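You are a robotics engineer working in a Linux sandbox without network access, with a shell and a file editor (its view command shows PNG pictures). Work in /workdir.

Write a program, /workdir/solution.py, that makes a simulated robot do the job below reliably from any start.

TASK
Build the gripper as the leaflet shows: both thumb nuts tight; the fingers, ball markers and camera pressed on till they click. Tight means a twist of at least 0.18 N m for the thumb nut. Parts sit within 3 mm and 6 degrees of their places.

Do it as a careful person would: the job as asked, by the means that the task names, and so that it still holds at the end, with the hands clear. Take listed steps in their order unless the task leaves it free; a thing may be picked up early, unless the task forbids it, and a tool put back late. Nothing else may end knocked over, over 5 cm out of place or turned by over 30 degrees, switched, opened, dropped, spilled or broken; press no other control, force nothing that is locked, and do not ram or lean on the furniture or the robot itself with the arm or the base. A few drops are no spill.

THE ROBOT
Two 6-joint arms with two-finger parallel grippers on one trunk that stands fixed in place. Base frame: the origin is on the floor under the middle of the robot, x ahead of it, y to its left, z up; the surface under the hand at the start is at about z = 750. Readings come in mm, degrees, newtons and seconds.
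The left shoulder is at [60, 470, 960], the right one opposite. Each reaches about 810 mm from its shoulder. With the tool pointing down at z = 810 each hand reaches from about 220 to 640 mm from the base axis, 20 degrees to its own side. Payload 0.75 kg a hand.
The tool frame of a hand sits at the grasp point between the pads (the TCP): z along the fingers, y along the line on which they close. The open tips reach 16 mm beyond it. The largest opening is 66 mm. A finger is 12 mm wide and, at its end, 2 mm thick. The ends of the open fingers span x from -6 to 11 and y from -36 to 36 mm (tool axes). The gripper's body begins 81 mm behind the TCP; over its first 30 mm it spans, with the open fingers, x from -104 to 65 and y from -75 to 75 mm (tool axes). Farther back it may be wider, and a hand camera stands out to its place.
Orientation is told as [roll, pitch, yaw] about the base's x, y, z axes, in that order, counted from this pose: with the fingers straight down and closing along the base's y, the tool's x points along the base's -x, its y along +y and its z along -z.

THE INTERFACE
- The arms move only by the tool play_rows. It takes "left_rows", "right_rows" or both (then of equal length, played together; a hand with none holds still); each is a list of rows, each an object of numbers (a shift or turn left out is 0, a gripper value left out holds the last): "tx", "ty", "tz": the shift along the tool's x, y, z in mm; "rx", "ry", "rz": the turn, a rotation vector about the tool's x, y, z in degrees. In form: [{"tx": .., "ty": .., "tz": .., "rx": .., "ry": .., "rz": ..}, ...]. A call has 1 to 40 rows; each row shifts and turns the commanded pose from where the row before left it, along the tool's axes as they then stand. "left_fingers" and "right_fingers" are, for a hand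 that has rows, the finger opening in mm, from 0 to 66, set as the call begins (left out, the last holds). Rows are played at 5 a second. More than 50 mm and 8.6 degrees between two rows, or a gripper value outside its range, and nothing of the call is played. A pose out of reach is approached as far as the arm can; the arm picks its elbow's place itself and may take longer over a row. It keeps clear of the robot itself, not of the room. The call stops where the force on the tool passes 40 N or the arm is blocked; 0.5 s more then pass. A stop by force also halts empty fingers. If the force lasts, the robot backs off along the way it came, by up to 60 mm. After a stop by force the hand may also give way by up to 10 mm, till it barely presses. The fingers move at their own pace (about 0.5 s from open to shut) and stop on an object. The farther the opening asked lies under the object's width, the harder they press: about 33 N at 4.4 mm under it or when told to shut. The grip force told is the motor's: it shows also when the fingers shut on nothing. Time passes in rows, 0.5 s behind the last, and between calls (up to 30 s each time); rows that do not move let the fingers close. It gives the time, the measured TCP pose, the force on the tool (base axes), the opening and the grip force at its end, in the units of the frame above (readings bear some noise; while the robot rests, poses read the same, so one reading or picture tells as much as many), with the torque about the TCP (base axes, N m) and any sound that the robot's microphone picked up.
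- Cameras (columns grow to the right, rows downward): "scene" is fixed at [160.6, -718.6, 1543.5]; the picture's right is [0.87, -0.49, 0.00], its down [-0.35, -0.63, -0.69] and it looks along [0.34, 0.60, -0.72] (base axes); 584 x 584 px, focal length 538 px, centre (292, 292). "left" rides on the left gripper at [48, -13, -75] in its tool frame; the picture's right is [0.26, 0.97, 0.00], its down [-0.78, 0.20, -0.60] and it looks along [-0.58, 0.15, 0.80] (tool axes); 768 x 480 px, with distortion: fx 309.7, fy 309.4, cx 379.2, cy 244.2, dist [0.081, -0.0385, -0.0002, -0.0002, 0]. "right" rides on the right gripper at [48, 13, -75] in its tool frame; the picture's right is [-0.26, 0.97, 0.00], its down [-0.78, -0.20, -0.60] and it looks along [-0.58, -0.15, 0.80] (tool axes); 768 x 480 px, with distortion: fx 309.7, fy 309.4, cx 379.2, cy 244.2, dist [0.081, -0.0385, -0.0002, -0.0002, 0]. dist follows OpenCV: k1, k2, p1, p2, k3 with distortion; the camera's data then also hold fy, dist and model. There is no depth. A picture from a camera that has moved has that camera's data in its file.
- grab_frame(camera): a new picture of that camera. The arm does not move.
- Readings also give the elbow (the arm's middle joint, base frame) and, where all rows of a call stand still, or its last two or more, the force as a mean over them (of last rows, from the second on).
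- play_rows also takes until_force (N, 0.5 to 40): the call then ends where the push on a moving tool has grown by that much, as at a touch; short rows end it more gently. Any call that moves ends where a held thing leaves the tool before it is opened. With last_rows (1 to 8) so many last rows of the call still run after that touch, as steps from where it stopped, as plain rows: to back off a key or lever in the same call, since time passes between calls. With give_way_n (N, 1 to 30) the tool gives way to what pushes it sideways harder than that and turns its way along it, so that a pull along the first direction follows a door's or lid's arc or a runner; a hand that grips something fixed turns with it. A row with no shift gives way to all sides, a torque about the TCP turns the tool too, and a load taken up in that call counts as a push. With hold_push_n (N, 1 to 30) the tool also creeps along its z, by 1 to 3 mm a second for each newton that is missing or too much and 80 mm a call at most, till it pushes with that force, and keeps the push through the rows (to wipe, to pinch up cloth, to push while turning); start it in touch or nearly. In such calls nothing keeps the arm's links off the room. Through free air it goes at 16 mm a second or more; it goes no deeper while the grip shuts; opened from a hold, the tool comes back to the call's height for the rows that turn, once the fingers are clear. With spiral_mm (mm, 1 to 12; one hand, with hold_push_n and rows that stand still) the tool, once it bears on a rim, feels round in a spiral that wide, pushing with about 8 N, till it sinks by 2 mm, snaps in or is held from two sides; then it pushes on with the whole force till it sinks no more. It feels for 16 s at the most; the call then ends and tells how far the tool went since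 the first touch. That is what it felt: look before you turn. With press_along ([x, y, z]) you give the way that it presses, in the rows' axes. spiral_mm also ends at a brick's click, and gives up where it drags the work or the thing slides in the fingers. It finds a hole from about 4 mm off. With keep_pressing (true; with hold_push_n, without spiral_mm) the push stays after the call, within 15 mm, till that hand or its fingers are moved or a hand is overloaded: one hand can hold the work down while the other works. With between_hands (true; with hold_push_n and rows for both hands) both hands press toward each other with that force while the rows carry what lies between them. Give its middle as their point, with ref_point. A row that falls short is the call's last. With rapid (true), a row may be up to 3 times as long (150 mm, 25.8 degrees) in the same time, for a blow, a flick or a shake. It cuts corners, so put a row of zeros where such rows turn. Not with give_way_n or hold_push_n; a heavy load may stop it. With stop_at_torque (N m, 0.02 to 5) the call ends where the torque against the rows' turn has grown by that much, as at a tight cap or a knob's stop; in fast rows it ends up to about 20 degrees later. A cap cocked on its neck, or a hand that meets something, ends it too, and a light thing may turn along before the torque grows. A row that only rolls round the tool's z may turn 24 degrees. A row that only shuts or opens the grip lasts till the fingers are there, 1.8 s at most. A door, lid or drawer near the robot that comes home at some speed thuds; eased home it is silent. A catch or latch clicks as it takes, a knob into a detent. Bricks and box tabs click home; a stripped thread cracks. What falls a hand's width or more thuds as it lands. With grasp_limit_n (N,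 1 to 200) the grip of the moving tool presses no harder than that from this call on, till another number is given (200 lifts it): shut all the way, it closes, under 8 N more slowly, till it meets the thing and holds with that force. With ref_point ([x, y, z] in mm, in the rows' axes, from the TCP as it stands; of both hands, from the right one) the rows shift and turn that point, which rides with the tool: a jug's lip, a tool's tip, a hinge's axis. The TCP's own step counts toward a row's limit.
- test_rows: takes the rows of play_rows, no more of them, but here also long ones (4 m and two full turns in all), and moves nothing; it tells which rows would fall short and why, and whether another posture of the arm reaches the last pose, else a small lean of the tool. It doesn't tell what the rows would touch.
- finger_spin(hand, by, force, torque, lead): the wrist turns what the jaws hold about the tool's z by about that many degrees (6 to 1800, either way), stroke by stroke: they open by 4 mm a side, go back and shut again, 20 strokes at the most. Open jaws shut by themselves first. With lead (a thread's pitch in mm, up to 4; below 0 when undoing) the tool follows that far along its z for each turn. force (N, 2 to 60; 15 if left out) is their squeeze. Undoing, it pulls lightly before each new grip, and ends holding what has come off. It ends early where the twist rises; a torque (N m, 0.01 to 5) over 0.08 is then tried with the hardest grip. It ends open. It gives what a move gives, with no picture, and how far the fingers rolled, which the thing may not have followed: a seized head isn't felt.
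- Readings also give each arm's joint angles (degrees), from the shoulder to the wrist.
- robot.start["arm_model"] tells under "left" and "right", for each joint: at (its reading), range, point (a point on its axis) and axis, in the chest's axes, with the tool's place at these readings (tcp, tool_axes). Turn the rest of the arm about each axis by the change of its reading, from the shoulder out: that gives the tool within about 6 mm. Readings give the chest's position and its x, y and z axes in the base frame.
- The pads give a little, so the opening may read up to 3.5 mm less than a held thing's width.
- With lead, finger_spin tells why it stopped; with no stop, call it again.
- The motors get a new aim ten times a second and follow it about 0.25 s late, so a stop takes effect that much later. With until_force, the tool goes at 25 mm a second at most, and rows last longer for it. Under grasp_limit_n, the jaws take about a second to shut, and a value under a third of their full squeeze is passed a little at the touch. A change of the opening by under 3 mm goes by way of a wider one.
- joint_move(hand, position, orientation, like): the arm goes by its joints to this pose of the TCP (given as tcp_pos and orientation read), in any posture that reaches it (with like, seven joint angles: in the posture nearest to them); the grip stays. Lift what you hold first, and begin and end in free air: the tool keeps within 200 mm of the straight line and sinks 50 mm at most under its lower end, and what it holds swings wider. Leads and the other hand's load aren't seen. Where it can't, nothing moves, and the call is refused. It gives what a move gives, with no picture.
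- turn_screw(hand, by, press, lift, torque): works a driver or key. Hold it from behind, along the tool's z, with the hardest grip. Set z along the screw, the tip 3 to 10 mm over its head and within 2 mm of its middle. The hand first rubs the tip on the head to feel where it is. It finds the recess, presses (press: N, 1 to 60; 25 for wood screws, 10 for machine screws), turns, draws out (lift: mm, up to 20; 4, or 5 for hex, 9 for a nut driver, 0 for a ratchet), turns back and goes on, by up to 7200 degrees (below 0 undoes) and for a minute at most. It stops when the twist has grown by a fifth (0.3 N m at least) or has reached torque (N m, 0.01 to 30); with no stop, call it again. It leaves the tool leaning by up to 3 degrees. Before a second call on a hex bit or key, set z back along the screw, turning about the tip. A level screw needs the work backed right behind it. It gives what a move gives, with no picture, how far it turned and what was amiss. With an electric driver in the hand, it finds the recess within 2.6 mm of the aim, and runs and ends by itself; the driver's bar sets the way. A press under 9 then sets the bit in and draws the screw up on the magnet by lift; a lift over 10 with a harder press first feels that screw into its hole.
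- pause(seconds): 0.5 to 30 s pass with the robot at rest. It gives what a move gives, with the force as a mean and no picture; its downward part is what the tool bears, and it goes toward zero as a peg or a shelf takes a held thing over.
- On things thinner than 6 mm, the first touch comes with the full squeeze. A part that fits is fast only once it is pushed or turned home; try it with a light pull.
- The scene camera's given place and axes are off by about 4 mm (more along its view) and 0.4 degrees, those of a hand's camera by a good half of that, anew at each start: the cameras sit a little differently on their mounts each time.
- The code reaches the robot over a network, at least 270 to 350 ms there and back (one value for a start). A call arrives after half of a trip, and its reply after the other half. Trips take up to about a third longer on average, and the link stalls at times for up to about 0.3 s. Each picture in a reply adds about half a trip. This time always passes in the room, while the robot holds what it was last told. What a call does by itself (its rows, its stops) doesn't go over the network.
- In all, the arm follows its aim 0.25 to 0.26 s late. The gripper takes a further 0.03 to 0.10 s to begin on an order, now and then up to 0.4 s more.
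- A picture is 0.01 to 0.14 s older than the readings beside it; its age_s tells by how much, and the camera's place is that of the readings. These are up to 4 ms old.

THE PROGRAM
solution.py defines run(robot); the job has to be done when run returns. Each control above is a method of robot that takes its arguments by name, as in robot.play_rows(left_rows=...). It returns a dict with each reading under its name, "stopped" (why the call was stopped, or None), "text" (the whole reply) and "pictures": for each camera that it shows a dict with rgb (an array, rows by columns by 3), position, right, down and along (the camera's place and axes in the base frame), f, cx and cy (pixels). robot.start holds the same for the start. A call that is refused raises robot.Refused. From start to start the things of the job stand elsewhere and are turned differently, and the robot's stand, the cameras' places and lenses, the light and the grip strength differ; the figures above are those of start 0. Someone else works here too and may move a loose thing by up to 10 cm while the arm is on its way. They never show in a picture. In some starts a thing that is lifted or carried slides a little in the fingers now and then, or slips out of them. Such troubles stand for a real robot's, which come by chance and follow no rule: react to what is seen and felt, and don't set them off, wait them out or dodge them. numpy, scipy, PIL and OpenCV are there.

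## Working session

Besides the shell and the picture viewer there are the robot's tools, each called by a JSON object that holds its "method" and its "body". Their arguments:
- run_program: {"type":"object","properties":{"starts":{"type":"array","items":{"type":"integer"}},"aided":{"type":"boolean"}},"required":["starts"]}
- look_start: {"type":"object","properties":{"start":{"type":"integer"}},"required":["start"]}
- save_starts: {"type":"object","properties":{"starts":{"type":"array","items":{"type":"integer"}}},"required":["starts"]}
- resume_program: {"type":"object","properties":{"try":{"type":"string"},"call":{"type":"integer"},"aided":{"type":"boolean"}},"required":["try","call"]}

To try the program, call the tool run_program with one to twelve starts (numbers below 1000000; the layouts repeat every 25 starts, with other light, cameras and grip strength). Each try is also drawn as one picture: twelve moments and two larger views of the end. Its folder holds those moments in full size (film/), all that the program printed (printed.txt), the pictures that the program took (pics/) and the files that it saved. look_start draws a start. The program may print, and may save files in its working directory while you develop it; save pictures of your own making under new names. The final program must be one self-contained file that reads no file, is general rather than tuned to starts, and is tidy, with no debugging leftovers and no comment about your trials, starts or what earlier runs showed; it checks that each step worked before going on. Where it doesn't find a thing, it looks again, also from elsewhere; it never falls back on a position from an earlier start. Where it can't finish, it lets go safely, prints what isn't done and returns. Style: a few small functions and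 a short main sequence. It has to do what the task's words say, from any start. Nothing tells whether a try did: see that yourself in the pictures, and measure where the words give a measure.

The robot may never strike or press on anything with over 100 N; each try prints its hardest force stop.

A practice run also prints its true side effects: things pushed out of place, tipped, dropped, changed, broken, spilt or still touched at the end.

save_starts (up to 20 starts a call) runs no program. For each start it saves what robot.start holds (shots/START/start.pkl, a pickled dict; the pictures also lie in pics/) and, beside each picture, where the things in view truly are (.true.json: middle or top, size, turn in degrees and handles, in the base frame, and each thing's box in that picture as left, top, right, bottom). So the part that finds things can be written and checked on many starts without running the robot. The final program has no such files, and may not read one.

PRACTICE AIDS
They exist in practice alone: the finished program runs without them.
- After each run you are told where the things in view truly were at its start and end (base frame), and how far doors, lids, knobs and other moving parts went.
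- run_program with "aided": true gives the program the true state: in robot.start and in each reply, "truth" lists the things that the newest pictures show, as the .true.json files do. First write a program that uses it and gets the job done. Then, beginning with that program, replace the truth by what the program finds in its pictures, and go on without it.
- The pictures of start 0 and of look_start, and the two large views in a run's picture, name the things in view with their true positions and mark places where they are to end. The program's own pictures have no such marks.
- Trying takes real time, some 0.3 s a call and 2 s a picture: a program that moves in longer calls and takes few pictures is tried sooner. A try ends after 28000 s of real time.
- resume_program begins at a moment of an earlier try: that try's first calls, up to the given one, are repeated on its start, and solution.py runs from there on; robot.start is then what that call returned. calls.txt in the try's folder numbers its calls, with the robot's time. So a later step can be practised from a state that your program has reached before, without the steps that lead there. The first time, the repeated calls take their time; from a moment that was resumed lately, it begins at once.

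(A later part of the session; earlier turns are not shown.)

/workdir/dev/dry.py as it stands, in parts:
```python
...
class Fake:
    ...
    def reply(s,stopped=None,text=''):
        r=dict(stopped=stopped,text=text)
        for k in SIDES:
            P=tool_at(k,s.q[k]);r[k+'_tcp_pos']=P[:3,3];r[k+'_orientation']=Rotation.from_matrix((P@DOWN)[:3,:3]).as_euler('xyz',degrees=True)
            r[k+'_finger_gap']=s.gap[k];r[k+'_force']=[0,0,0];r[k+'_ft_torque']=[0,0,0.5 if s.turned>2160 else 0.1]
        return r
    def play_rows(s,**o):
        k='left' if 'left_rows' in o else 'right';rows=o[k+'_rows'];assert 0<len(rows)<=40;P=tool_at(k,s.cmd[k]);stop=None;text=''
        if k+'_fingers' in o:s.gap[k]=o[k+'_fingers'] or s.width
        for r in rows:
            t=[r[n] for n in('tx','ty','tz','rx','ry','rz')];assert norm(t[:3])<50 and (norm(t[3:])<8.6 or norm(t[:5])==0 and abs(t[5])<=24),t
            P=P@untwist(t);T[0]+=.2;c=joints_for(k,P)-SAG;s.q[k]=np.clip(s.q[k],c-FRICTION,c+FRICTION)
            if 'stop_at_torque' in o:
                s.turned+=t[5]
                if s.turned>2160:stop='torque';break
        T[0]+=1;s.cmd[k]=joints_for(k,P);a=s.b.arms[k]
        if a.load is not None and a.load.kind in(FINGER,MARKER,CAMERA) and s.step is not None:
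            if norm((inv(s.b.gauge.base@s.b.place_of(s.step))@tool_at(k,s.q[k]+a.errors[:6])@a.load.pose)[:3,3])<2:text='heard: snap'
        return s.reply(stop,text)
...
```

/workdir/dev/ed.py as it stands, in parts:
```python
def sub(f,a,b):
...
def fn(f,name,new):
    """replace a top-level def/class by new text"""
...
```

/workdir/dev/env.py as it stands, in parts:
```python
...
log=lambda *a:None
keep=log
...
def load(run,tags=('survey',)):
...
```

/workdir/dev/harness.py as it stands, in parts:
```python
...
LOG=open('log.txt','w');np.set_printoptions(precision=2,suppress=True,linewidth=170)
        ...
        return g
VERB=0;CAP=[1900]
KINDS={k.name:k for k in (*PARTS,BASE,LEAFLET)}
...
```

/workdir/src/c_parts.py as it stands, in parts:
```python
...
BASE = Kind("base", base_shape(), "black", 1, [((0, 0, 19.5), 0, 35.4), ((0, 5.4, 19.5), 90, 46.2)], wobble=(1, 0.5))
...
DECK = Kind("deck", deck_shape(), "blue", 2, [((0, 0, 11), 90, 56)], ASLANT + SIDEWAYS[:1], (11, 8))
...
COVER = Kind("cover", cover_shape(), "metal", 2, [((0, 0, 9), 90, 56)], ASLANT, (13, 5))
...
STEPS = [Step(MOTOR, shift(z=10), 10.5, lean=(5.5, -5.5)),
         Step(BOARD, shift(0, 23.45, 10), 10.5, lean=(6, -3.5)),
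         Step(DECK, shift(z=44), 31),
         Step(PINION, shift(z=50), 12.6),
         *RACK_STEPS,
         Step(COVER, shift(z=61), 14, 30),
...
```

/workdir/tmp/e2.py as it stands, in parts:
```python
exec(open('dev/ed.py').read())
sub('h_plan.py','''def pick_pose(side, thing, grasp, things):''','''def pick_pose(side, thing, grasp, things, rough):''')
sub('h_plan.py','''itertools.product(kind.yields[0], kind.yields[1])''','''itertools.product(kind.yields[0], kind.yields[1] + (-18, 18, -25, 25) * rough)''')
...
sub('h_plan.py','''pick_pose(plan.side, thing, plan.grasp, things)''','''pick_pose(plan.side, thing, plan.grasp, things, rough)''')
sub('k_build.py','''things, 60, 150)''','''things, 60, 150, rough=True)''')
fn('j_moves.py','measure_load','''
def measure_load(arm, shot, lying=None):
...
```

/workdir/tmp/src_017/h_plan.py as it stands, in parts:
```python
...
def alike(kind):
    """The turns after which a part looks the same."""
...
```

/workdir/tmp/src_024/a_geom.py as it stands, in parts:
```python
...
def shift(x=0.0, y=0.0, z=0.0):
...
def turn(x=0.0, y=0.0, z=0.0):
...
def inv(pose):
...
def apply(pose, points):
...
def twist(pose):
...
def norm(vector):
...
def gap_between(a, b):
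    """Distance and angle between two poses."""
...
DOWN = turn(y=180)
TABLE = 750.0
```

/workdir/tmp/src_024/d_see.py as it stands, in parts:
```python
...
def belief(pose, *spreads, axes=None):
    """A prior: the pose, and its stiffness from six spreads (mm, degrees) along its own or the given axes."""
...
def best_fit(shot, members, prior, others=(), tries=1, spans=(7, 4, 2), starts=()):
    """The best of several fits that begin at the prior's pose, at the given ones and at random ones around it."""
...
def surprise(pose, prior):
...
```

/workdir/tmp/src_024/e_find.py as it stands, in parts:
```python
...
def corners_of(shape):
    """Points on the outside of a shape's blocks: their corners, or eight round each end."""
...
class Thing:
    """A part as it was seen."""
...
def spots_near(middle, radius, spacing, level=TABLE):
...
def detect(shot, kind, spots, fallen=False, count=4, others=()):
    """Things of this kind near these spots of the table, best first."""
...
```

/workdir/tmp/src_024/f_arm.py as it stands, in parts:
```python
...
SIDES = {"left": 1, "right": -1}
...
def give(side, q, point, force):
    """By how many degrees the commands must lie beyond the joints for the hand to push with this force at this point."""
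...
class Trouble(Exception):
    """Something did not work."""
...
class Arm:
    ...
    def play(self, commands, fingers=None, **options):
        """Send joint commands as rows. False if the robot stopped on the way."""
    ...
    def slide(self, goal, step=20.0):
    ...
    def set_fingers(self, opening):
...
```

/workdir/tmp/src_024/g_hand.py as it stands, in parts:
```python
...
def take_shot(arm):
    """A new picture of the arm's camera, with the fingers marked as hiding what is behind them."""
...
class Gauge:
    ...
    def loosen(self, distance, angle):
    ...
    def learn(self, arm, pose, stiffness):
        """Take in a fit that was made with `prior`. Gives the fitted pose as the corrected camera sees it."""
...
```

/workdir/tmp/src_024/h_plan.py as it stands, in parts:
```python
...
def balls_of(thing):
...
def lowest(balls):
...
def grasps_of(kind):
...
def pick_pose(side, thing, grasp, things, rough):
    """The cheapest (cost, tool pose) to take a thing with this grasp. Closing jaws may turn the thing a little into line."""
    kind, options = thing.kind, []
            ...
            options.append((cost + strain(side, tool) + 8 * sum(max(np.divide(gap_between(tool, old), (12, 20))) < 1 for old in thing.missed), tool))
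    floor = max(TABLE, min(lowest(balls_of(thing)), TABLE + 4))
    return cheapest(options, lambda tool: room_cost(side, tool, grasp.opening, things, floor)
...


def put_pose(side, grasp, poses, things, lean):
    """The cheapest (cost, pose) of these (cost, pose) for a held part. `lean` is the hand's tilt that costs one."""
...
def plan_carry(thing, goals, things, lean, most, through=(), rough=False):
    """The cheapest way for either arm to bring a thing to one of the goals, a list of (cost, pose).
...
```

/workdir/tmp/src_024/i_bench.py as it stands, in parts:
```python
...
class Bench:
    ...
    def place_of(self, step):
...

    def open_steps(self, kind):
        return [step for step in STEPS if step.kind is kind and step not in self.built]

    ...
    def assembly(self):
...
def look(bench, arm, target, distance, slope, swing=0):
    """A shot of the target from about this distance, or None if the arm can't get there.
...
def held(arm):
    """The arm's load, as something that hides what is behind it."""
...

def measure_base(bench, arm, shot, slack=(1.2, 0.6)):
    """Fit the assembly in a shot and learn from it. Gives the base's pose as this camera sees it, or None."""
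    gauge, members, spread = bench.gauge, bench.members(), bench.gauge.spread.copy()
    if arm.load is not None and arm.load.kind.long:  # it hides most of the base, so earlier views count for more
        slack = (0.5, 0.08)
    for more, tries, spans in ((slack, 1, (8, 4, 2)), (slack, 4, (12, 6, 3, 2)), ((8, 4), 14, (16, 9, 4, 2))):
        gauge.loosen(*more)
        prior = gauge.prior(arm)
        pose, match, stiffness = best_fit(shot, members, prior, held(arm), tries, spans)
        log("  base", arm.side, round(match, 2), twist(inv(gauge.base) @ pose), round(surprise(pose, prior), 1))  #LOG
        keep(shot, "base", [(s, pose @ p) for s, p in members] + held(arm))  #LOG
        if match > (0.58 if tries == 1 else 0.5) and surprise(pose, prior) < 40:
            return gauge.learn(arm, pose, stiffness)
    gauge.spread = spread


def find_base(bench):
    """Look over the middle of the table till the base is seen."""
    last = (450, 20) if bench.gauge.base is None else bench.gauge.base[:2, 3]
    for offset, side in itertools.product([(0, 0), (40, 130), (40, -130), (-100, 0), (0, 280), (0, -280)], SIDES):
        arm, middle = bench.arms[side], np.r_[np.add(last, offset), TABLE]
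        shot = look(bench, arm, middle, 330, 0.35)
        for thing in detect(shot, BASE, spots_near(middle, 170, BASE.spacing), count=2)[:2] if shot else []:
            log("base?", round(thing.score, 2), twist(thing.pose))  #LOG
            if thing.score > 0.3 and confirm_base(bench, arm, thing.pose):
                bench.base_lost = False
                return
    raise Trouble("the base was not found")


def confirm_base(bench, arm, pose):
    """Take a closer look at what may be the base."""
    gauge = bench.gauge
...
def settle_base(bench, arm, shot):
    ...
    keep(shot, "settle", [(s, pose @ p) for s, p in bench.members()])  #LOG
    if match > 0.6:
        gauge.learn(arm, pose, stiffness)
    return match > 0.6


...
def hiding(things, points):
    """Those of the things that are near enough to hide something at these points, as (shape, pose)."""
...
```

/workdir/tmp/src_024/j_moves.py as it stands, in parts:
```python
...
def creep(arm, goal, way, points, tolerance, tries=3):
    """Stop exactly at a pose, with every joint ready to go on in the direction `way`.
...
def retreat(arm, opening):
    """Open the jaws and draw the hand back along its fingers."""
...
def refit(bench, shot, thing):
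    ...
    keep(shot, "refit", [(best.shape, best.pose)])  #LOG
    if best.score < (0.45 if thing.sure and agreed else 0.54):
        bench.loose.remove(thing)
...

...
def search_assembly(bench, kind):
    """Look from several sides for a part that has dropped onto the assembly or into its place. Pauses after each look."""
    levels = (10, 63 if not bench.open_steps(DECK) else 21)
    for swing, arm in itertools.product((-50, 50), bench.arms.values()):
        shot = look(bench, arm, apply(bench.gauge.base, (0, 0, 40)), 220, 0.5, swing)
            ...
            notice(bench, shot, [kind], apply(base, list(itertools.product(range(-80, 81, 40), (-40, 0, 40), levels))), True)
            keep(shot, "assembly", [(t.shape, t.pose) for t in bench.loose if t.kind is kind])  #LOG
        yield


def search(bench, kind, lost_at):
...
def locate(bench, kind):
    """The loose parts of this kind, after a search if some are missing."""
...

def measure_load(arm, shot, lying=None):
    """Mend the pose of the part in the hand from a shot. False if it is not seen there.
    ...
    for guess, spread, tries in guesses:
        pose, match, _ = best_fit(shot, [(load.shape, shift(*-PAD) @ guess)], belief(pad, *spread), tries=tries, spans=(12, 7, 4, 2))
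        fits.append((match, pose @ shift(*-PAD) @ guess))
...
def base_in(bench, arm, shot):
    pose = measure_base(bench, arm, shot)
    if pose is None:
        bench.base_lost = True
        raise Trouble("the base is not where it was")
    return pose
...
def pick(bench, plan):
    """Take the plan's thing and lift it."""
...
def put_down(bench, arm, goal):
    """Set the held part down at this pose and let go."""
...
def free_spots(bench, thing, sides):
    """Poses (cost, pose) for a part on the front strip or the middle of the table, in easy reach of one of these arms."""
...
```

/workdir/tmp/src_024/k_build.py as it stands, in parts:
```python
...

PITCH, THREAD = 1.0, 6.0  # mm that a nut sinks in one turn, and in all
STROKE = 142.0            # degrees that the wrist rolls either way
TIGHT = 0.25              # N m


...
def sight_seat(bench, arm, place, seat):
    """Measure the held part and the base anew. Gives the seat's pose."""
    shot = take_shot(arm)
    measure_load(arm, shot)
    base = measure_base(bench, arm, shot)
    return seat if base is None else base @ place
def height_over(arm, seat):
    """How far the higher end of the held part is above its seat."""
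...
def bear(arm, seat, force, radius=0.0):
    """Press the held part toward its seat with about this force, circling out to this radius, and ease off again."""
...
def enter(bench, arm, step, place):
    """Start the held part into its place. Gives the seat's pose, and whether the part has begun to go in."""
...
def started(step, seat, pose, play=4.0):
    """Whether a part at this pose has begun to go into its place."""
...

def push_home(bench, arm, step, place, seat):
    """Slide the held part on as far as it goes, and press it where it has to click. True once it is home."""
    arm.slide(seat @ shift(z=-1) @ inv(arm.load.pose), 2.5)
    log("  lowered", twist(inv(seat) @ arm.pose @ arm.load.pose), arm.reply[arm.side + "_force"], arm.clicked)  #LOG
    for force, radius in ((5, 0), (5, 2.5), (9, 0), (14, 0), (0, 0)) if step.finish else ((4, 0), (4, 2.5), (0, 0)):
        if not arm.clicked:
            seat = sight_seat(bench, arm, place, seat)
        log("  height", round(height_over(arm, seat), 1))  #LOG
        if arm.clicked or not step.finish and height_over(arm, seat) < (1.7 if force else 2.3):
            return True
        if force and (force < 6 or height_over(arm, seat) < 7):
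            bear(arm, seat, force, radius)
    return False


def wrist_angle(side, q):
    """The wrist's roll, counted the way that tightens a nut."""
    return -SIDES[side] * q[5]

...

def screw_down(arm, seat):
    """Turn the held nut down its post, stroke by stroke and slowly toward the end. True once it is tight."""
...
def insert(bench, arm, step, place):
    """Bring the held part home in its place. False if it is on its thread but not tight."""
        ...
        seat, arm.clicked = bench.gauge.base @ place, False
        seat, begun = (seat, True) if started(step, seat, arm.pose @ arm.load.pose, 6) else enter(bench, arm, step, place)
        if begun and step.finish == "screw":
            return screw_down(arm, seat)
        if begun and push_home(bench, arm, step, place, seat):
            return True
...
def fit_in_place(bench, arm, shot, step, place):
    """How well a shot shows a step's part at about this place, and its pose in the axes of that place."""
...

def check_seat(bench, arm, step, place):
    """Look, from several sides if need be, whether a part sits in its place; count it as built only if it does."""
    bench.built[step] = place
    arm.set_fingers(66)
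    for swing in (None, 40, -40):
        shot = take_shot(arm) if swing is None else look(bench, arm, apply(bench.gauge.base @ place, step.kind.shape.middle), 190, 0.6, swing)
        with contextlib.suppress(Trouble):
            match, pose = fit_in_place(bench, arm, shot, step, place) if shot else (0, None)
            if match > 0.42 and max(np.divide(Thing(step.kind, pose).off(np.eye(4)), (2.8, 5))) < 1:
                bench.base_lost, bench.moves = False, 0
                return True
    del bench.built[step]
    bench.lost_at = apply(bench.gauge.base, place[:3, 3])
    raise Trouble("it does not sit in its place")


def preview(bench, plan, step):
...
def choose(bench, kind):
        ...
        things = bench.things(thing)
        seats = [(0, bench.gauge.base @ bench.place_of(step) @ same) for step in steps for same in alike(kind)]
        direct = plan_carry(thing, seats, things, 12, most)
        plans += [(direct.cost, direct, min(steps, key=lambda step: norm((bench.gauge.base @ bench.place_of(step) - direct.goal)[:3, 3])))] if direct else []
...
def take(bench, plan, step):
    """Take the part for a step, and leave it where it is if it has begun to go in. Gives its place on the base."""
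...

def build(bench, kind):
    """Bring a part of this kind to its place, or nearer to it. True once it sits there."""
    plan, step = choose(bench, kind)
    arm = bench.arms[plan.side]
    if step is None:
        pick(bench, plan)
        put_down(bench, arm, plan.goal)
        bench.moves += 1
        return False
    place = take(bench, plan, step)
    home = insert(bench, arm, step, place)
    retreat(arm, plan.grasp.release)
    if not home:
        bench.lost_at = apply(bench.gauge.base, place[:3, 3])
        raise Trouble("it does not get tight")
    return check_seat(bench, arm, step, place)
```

```bash
cd /workdir; cat > tmp/e1.py <<'EOF'
exec(open('/workdir/dev/ed.py').read())
# ---- A nuts
sub('k_build.py','''PITCH, THREAD = 1.0, 6.0  # mm that a nut sinks in one turn, and in all
STROKE = 142.0            # degrees that the wrist rolls either way
TIGHT = 0.25              # N m
''','''PITCH, THREAD = 1.0, 5.9  # mm that a nut sinks in one turn, and in all before it can get tight
STROKE = 142.0            # degrees that the wrist rolls either way
FIRM, TIGHT = 0.1, 0.25   # N m
DROOP = shift(y=-6) @ turn(x=4.5) @ shift(y=6)  # how a rack tips in its slot under a finger's weight
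''')
fn('k_build.py','roll','''
def roll(arm, aim, angle, fingers=None, **options):
    """Set the fingers, then roll the wrist to this angle while the other joints keep the commands `aim`. False if it was stopped."""
    start, end = arm.command[5], -SIDES[arm.side] * angle
    angles = [start] * 2 * (fingers is not None) + list(np.linspace(start, end, int(abs(end - start) / 23) + 2))
    return arm.play([np.r_[aim[:5], last] for last in angles], fingers, **options)


def wind_back(arm, aim, seat):
    """Let go of the nut, roll back and see that the jaws stand round it. Gives the commands that keep them there."""
    roll(arm, aim, -STROKE, 44)
    goal = seat @ shift(z=22) @ DOWN
    goal = goal @ turn(z=twist(inv(goal) @ arm.pose)[5])
    off = twist(inv(goal) @ arm.pose)
    log("  back", off)  #LOG
    if norm(off[:2]) > 1.6 or abs(off[2]) > 2:
        creep(arm, goal, (0, 0, -1), np.zeros((1, 3)), 1)
    return arm.command
''')
fn('k_build.py','tighten','''
def tighten(arm, aim, drag):
    """Turn on in steps, bearing down so that the base stays put, and read the twist less the wrist's drag.

    True once the nut is tight, False if it or the base slips first, and None at the end of the stroke.
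    """
    aim, twists = aim + give(arm.side, arm.q, arm.pose[:3, 3], np.array([0, 0, -5])), [0] * 5
    while (angle := wrist_angle(arm.side, arm.command)) < STROKE + 15 * (twists[-1] > FIRM):
        roll(arm, aim, angle + (4 if twists[-1] > FIRM else 16))
        twists.append(arm.reply[arm.side + "_ft_torque"][2] - drag)
        log("  tighten", round(angle), round(twists[-1], 2), round(drag, 2), arm.gap, arm.pose[:3, 3])  #LOG
        if arm.gap < 20 or sum(value > FIRM for value in twists) > 12:
            return False
        if min(twists[-2:]) >= TIGHT or np.mean(twists[-5:]) >= 0.86 * TIGHT:
            return True
''')
fn('k_build.py','screw_down','''
def screw_down(arm, seat, thread):
    """Turn the held nut down its post: briskly for so many mm of thread, then feeling for the twist. True once it is tight."""
    aim, brisk, drags, arm.load = arm.command, 360 * thread / PITCH, [0.12, 0.12], None
    for _ in range(12):
        start = wrist_angle(arm.side, arm.command)
        free = roll(arm, aim, min(STROKE, start + max(brisk, 0)), 0, stop_at_torque=0.3)
        brisk -= wrist_angle(arm.side, arm.command) - start
        log("  stroke", free, round(brisk), (inv(seat) @ arm.pose)[:3, 3], arm.gap, arm.reply[arm.side + "_ft_torque"])  #LOG
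        if arm.gap < 20:
            break
        if free and brisk > 1:
            drags.append(np.clip(arm.reply[arm.side + "_ft_torque"][2], 0.05, 0.25))
        elif (tight := tighten(arm, aim, np.mean(drags))) is not None:
            return tight
        aim = wind_back(arm, aim, seat)
    return False
''')
sub('k_build.py','''        seat, begun = (seat, True) if started(step, seat, arm.pose @ arm.load.pose, 6) else enter(bench, arm, step, place)
        if begun and step.finish == "screw":
            return screw_down(arm, seat)
''','''        resumed = started(step, seat, arm.pose @ arm.load.pose, 6)
        seat, begun = (seat, True) if resumed else enter(bench, arm, step, place)
        if begun and step.finish == "screw":
            return screw_down(arm, seat, height_over(arm, seat) - 2.5 if resumed else THREAD)
''')
# ---- H
fn('k_build.py','push_home','''
def push_home(bench, arm, step, place, seat):
    """Slide the held part on as far as it goes, and press it where it catches or has to click. True once it is home."""
    height = np.inf
    for force, radius in ((5, 0), (5, 2.5), (9, 0), (14, 0), (0, 0)) if step.finish else ((4, 0), (4, 2.5), (4, 3.5), (0, 0)):
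        if not arm.clicked and height_over(arm, seat) < height - 2.5:
            arm.slide(seat @ shift(z=-1) @ inv(arm.load.pose), 2.5)
            log("  lowered", twist(inv(seat) @ arm.pose @ arm.load.pose), arm.reply[arm.side + "_force"], arm.clicked)  #LOG
        if not arm.clicked:
            seat = sight_seat(bench, arm, place, seat)
        height = height_over(arm, seat)
        log("  height", round(height, 1))  #LOG
        if arm.clicked or not step.finish and height < (1.7 if force else 4.5):
            return True
        if force and (force < 6 or height < 7):
            bear(arm, seat, force, radius)
    return False
''')
# ---- G
sub('k_build.py','''    measure_load(arm, shot)
    base = measure_base''','''    measure_load(arm, shot, others=hiding(bench.assembly(), [seat[:3, 3]]))
    base = measure_base''')
sub('j_moves.py','def measure_load(arm, shot, lying=None):','def measure_load(arm, shot, lying=None, others=()):')
sub('j_moves.py','belief(pad, *spread), tries=tries, spans=(12, 7, 4, 2))','belief(pad, *spread), others, tries, (12, 7, 4, 2))')
# ---- check_seat, D
fn('k_build.py','check_seat','''
def check_seat(bench, arm, step, place):
    """Look, from several sides if need be, whether a part sits in its place; count it as built only if it does."""
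    bench.built[step] = place
    for swing in (None, 40, -40):
        with contextlib.suppress(Trouble):
            if bench.base_lost:
                find_base(bench)
            arm.set_fingers(66)
            shot = take_shot(arm) if swing is None else look(bench, arm, apply(bench.gauge.base @ place, step.kind.shape.middle), 190, 0.6, swing)
            match, pose = fit_in_place(bench, arm, shot, step, place) if shot else (0, None)
            if match > 0.42 and max(np.divide(Thing(step.kind, pose).off(np.eye(4)), (2.8, 5))) < 1:
                return
    del bench.built[step]
    raise Trouble("it does not sit in its place")
''')
fn('k_build.py','build','''
def build(bench, kind):
    """Bring a part of this kind to its place, or nearer to it. True once it sits there."""
    plan, step = choose(bench, kind)
    arm = bench.arms[plan.side]
    if step is None:
        pick(bench, plan)
        put_down(bench, arm, plan.goal)
        bench.moves += 1
        return False
    place = take(bench, plan, step)
    home = insert(bench, arm, step, place)
    retreat(arm, plan.grasp.release)
    bench.lost_at = apply(bench.gauge.base, place[:3, 3])
    if not home:
        bench.loose.append(Thing(kind, base_in(bench, arm, take_shot(arm)) @ place @ shift(z=3), 0.7))
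        raise Trouble("it does not get tight")
    if step.finish != "click":
        check_seat(bench, arm, step, place)
    elif not arm.clicked:
        raise Trouble("it came off again")
    elif step.host:
        bench.built[step.host] = bench.built[step.host] @ DROOP
    bench.built[step], bench.lost_at, bench.moves = bench.place_of(step) if step.host else place, None, 0
    return True
''')
# ---- choose
fn('k_build.py','choose','''
def plan_aside(bench, thing, sides):
    """A plan to stand a part on a free spot of the table, in easy reach of one of these arms."""
    return plan_carry(thing, free_spots(bench, thing, sides), bench.things(thing), 60, 150, rough=True)


def plans_for(bench, thing, steps, movable):
    """Plans for a part as (cost, plan, step): straight to its place, or (with no step) to where it is easier to take."""
    things, plans = bench.things(thing), []
    seats = [(0, bench.seat_of(step) @ same) for step in steps for same in alike(thing.kind)]
    direct = plan_carry(thing, seats, things, 12, 0 if steps[0].finish == "screw" else 60)
    if direct:
        plans.append((direct.cost, direct, min(steps, key=lambda step: norm((bench.seat_of(step) - direct.goal)[:3, 3]))))
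    if movable and (not direct or direct.cost > 9):
        straight = [grasp for grasp in grasps_of(thing.kind) if grasp.pitch == 0]
        sides = [side for side in SIDES if any(put_pose(side, grasp, seats, things, 12)[0] < 6 for grasp in straight)]
        aside = plan_aside(bench, thing, sides or SIDES)
        plans += [(aside.cost + 7 + 4 * bench.moves, aside, None)] if aside else []
    thing.sure = thing.sure and bool(plans)
    return plans


def choose(bench, kind):
    """The best plan for a part of this kind, and its step; no step if the plan only moves it, or a part that is in its way."""
    parts, steps, movable = locate(bench, kind), bench.open_steps(kind), True
    for thing, step in itertools.product(parts, steps):
        if started(step, bench.seat_of(step), thing.pose):
            parts, steps, movable = [thing], [step], step.finish != "screw"
    plans = [plan for thing in parts for plan in plans_for(bench, thing, steps, movable)]
    log("plans", [(round(c, 1), d and STEPS.index(d), p.side, p.grasp.pitch, p.grasp.width, p.grasp.opening, p.thing.middle.round().tolist(), p.thing.upright) for c, p, d in plans])  #LOG
    if plans:
        return min(plans, key=lambda item: item[0])[1:]
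    for other in sorted(bench.loose, key=lambda other: norm(other.middle - parts[0].middle)):
        if other.sure and norm(other.middle - parts[0].middle) < 130 and (plan := plan_aside(bench, other, SIDES)):
            return plan, None
    raise Trouble("there is no way to take it")
''')
sub('k_build.py','bench.gauge.base @ bench.place_of(step)\n    way_round','bench.seat_of(step)\n    way_round')
sub('i_bench.py','''    def open_steps(''','''    def seat_of(self, step):
        return self.gauge.base @ self.place_of(step)

    def open_steps(''')
# ---- B
fn('i_bench.py','measure_base','''
def measure_base(bench, arm, shot, slack=(1.2, 0.6)):
    """Fit the assembly in a shot and learn from it. Gives the base's pose as this camera sees it, or None."""
    gauge, members, spread, poses = bench.gauge, bench.members(), bench.gauge.spread.copy(), []
    if arm.load is not None and arm.load.kind.long:  # it hides most of the base, so earlier views count for more
        slack = (0.5, 0.08)
    for more, tries, spans, least in ((slack, 1, (8, 4, 2), 0.52), (slack, 4, (12, 6, 3, 2), 0.48), ((8, 4), 14, (16, 9, 4, 2), 0.5)):
        gauge.loosen(*more)
        prior = gauge.prior(arm)
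        pose, match, stiffness = best_fit(shot, members, prior, held(arm), tries, spans)
        poses.append(pose)
        log("  base", arm.side, round(match, 2), twist(inv(gauge.base) @ pose), round(surprise(pose, prior), 1))  #LOG
        keep(shot, "base", [(s, pose @ p) for s, p in members] + held(arm))  #LOG
        agreed = len(poses) == 3 and max(np.divide(gap_between(poses[0], pose), (1.5, 1))) < 1
        if match > (0.38 if agreed else least) and surprise(pose, prior) < 40:
            return gauge.learn(arm, pose, stiffness)
    gauge.spread = spread
''')
fn('i_bench.py','find_base','''
def find_base(bench):
    """Look over the middle of the table till the base, or the long part that covers it, is seen."""
    last = (450, 20) if bench.gauge.base is None else bench.gauge.base[:2, 3]
    kind, place = [(BASE, np.eye(4)), *((step.kind, place) for step, place in bench.built.items() if step.kind.long)][-1]
    for offset, side in itertools.product([(0, 0), (40, 130), (40, -130), (-100, 0), (0, 280), (0, -280)], SIDES):
        arm, middle = bench.arms[side], np.r_[np.add(last, offset), TABLE + place[2, 3]]
        shot = look(bench, arm, middle, 330, 0.35)
        spots = spots_near(middle, 170, kind.spacing, middle[2] + 1 - kind.wobble[0])
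        for thing in detect(shot, kind, spots, count=2)[:2] if shot else []:
            log("base?", round(thing.score, 2), twist(thing.pose))  #LOG
            if thing.score > 0.3 and confirm_base(bench, arm, thing.pose @ inv(place)):
                bench.base_lost = False
                return
    raise Trouble("the base was not found")
''')
sub('i_bench.py','''    if match > 0.6:
        gauge.learn(arm, pose, stiffness)
    return match > 0.6
''','''    found = match > (0.52 if bench.built else 0.6)
    if found:
        gauge.learn(arm, pose, stiffness)
    return found
''')
sub('j_moves.py','''    if pose is None:
        bench.base_lost = True
        raise''','''    bench.base_lost = pose is None
    if bench.base_lost:
        raise''')
sub('j_moves.py','''    levels = (10, 63 if not bench.open_steps(DECK) else 21)
''','''    levels, misses = (10, 21 if bench.open_steps(DECK) else 59 if bench.open_steps(COVER) else 66), 0
''')
sub('j_moves.py','''            keep(shot, "assembly", [(t.shape, t.pose) for t in bench.loose if t.kind is kind])  #LOG
''','''            keep(shot, "assembly", [(t.shape, t.pose) for t in bench.loose if t.kind is kind])  #LOG
        elif shot and (misses := misses + 1) == 2:
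            find_base(bench)
''')
sub('j_moves.py','(0.45 if thing.sure and agreed','(0.42 if thing.sure and agreed')
# ---- E
sub('h_plan.py','floor = max(TABLE, min(lowest(balls_of(thing)), TABLE + 4))','floor = min(apply(thing.pose, corners_of(thing.shape))[:, 2].min(), TABLE + 4)')
EOF
python tmp/e1.py && python dev/build.py tmp/full.py && cat dev/build.py dev/env.py; cat tmp/full.py | tail -5; grep -n "def twist" -A8 src/a_geom.py
```

```text
2181 lines
import glob,sys,re
src=''.join(open(f).read() for f in sorted(glob.glob('/workdir/src/*.py')))
if sys.argv[1]=='final':
    src=''.join(l for l in src.splitlines(True) if not l.rstrip().endswith('#LOG'))
else:src+=open('/workdir/dev/harness.py').read()+open(sys.argv[1]).read()
compile(src,'solution.py','exec');open('/workdir/solution.py','w').write(src);print(len(src.splitlines()),'lines')
import os,sys,pickle,json,glob,time
os.chdir('/workdir')
for f in sorted(glob.glob('src/*.py')):exec(compile(open(f).read(),f,'exec'))
log=lambda *a:None
keep=log
np.set_printoptions(precision=2,suppress=True,linewidth=170)
NAMES={'gripper base':BASE,'stepper motor':MOTOR,'driver board':BOARD,'guide deck':DECK,'brass pinion':PINION,'toothed rack':RACK,'slotted cover':COVER,'thumb nut':NUT,'gripper finger':FINGER,'ball marker':MARKER,'wrist camera':CAMERA}
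def true_pose(t):
    k=NAMES[t['name']];return shift(*t['centre'])@turn(z=t['yaw']+180*(k in(FINGER,RACK)))@shift(*-k.shape.middle+(0,1.35*(k is RACK),0))
class FakeArm(Arm):
    def __init__(s,v,err):
        s.side,s.raw,s.mount,s.gap,s.errors=v['side'],v['raw'],v['mount'],v['gap'],err;s.robot=s;s.v=v;s.white=v.get('white')
    def grab_frame(s,camera):return {'pictures':{camera:s.v['pic']}}
def load(run,tags=('survey',)):
    V,err,base=pickle.load(open(f'runs/{run}/V.pkl','rb'));out=[]
    for v in V:
        if v['tag'] in tags:out.append((take_shot(FakeArm(v,(err[:12] if v['side']=='left' else err[12:])*(v['tag']!='first'))),v))
    return out
def show(shot,gam=.7):return (255*(shot.rgb/255)**gam).astype('uint8')[...,::-1].copy()
def draw(shot,items,n=400,crop=True,focus=None):
    im=show(shot);L=[outline(shot,s,p,[(a,b) for a,b in items if b is not p])[1] for s,p in items];px=np.concatenate(L)
    f=px if focus is None or not len(L[focus]) else L[focus]
    if not len(f):f=np.array([[100,0],[668,480.]])
    lo,hi=f.min(0),f.max(0);c=(lo+hi)/2;h=(hi-lo).max()/2+15;k=n/(2*h)
    M=np.array([[k,0,n/2-k*c[0]],[0,k,n/2-k*c[1]]])
    im=cv2.warpAffine(im,M,(n,n),flags=cv2.INTER_CUBIC)
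    for u in px@M[:,:2].T+M[:,2]:cv2.circle(im,tuple(np.round(u*16).astype(int)),14,(0,255,0),-1,cv2.LINE_AA,4)
    return im
def grid(L,cols):
    L=L+[L[0]*0]*(-len(L)%cols)
    return np.vstack([np.hstack(L[i:i+cols]) for i in range(0,len(L),cols)])
def ortho(shot,P,xs,ys,res):
    X,Y=np.meshgrid(np.arange(*xs,res),np.arange(*ys,res));pts=apply(inv(shot.pose)@P,np.stack([X,Y,0*X],-1));px=shot.pixels(pts)
    return cv2.remap(show(shot),px.astype('f4'),None,cv2.INTER_LINEAR),shot.sees(px)&(pts[...,2]>20),pts[...,2]

KINDS={k.name:k for k in (*PARTS,BASE,LEAFLET)}
def kept(f):
    d=pickle.load(open(f,'rb'));d['pic']['rgb']=cv2.imread(f[:f.rindex('/')+5]+'.jpg')[...,::-1].copy();sh=Shot(d['pic'],d['pose'],d['white'])
    sh.free=np.unpackbits(d['free']).astype(bool).reshape(480,768);d['items']=[(KINDS[n].shape,p) for n,p in d['items']];return sh,d
def run(robot): steps(begin(robot))
41:def twist(pose):
42-    return np.r_[pose[:3, 3], rotvec(pose)]
43-
44-
45-def untwist(six):
46-    return shift(*six[:3]) @ turn(*six[3:])
47-
48-
49-def norm(vector):
```

```bash
cd /workdir; cat > tmp/e2.py <<'EOF'
exec(open('/workdir/dev/ed.py').read())
fn('k_build.py','tighten','''
def tighten(arm, aim, drag):
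    """Turn on in steps, bearing down so that the base stays put, and read the twist less the wrist's drag.

    True once the nut is tight, False if it or the base slips first, and None at the end of the stroke.
    """
    aim, twists, firm = aim + give(arm.side, arm.q, arm.pose[:3, 3], np.array([0, 0, -5])), [0], True
    while (angle := wrist_angle(arm.side, arm.command)) < STROKE + 15 * firm:
        roll(arm, aim, angle + (4 if firm else 16))
        twists.append(arm.reply[arm.side + "_ft_torque"][2] - drag)
        firm = twists[-1] > FIRM
        log("  tighten", round(angle), round(twists[-1], 2), round(drag, 2), arm.gap, arm.pose[:3, 3])  #LOG
        if arm.gap < 20 or sum(value > FIRM for value in twists) > 12:
            return False
        if min(twists[-2:]) >= TIGHT or sum(twists[-5:]) >= 4.3 * TIGHT:
            return True
''')
fn('k_build.py','screw_down','''
def screw_down(arm, seat, thread):
    """Turn the held nut down its post: briskly for so many mm of thread, then feeling for the twist. True once it is tight."""
    aim, brisk, drags, arm.load = arm.command, 360 * thread / PITCH, [0.12, 0.12], None
    for _ in range(12):
        start = wrist_angle(arm.side, arm.command)
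        free = roll(arm, aim, min(STROKE, start + max(brisk, 5)), 0, stop_at_torque=0.3)
        log("  stroke", free, round(brisk), (inv(seat) @ arm.pose)[:3, 3], arm.gap, arm.reply[arm.side + "_ft_torque"])  #LOG
        if free and start + brisk > STROKE and arm.gap > 20:
            drags.append(np.clip(arm.reply[arm.side + "_ft_torque"][2], 0.05, 0.25))
        elif (tight := tighten(arm, aim, np.mean(drags))) is not None:
            return tight
        brisk -= wrist_angle(arm.side, arm.command) - start
        aim = wind_back(arm, aim, seat)
    return False
''')
sub('k_build.py','''            arm.set_fingers(66)
''','')
sub('k_build.py','''    bench.built[step] = place
    for swing''','''    bench.built[step] = place
    arm.set_fingers(66)
    for swing''')
sub('k_build.py','''    elif step.host:
        bench.built[step.host] = bench.built[step.host] @ DROOP
    bench.built[step], bench.lost_at, bench.moves = bench.place_of(step) if step.host else place, None, 0
''','''    elif step.host:
        bench.built[step.host] = bench.built[step.host] @ DROOP
        place = bench.place_of(step)
    bench.built[step], bench.lost_at, bench.moves = place, None, 0
''')
sub('/workdir/dev/dry.py',"0.5 if s.turned>2160 else 0.1","0.12+0.0125*max(0,s.turned-2160)")
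sub('/workdir/dev/dry.py',"""            if 'stop_at_torque' in o:
                s.turned+=t[5]
                if s.turned>2160:stop='torque';break
""","""            if s.step is not None and s.step.finish=='screw' and s.b.arms[k].load is None and s.gap[k]<26:
                s.turned+=t[5]
                if s.turned>2185 and 'stop_at_torque' in o:stop='torque';break
""")
sub('/workdir/dev/harness.py','CAP=[1900]','CAP=[2200]')
EOF
python tmp/e2.py && python dev/build.py tmp/full.py && python dev/lint.py; (V=1 timeout 280 python dev/dry.py runs/024_start3/state_survey.pkl > tmp/dry3.txt 2>&1 &  timeout 280 python dev/dry.py runs/024_start16/state_survey.pkl > tmp/dry16.txt 2>&1; wait); cat tmp/dry16.txt; grep -n "stroke\|back\|tighten\|TROUBLE\|Error\|built" tmp/dry3.txt | head -40; tail -3 tmp/dry3.txt
```

```text
2181 lines
unused ['START', 'mark', 'restore', 'run']
37 motor 86 | driver board 132 | deck 179 | pinion 227 | rack 265 | rack 303 | cover 363 | thumb nut 481 | thumb nut 685 | finger 725 | finger 775 | ball marker 819 | ball marker 900 | camera 944 | The gripper is built.
cpu 20.715303058
93:498   stroke True 2124 [ 0.   0.  25.5] 25 [0, 0, 0.12]
94:502   back [ 0.   0.  -3.5 -0.   0.   0. ]
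96:509   stroke True 1890 [-0.  0. 22.] 25 [0, 0, 0.12]
97:513   back [ 0. -0. -0. -0.  0.  0.]
98:517   stroke True 1607 [-0.  0. 22.] 25 [0, 0, 0.12]
99:521   back [ 0. -0. -0. -0.  0.  0.]
100:526   stroke True 1323 [-0.  0. 22.] 25 [0, 0, 0.12]
101:530   back [ 0. -0. -0. -0.  0.  0.]
102:534   stroke True 1039 [-0.  0. 22.] 25 [0, 0, 0.12]
103:538   back [ 0. -0. -0. -0.  0.  0.]
104:542   stroke True 755 [-0.  0. 22.] 25 [0, 0, 0.12]
105:547   back [ 0. -0. -0. -0.  0.  0.]
106:551   stroke True 471 [-0.  0. 22.] 25 [0, 0, 0.12]
107:555   back [ 0. -0. -0. -0.  0.  0.]
108:558   stroke True 187 [-0.  0. 22.] 25 [0, 0, 0.12]
109:560   tighten 45 -0.0 0.12 25 [ 277.1  -116.01  833.19]
110:561   tighten 49 -0.0 0.12 25 [ 277.1  -116.01  833.19]
111:563   tighten 65 0.0 0.12 25 [ 277.1  -116.01  833.19]
112:564   tighten 81 0.2 0.12 25 [ 277.1  -116.01  833.19]
113:565   tighten 97 0.25 0.12 25 [ 277.1  -116.01  833.19]
114:567   tighten 101 0.3 0.12 25 [ 277.1  -116.01  833.19]
127:644   stroke True 2124 [ 0.  -0.  25.5] 25 [0, 0, 0.12]
128:648   back [-0.  -0.  -3.5 -0.  -0.   0. ]
130:655   stroke True 1899 [ 0. -0. 22.] 25 [0, 0, 0.12]
131:659   back [-0. -0. -0.  0.  0.  0.]
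132:663   stroke True 1616 [ 0. -0. 22.] 25 [0, 0, 0.12]
133:667   back [-0. -0. -0.  0.  0.  0.]
134:672   stroke True 1332 [ 0. -0. 22.] 25 [0, 0, 0.12]
135:676   back [-0. -0. -0.  0.  0.  0.]
136:680   stroke True 1048 [ 0. -0. 22.] 25 [0, 0, 0.12]
137:684   back [-0. -0. -0.  0.  0.  0.]
138:688   stroke True 764 [ 0. -0. 22.] 25 [0, 0, 0.12]
139:693   back [-0. -0. -0.  0.  0.  0.]
140:697   stroke True 480 [ 0. -0. 22.] 25 [0, 0, 0.12]
141:701   back [-0. -0. -0.  0.  0.  0.]
142:704   stroke True 196 [ 0. -0. 22.] 25 [0, 0, 0.12]
143:706   tighten 54 -0.0 0.12 25 [277.58  33.49 828.41]
144:707   tighten 58 -0.0 0.12 25 [277.58  33.49 828.41]
145:709   tighten 74 0.0 0.12 25 [277.58  33.49 828.41]
146:710   tighten 90 0.2 0.12 25 [277.58  33.49 828.41]
929   height -1.0
camera 933 | The gripper is built.
cpu 17.278561863
```

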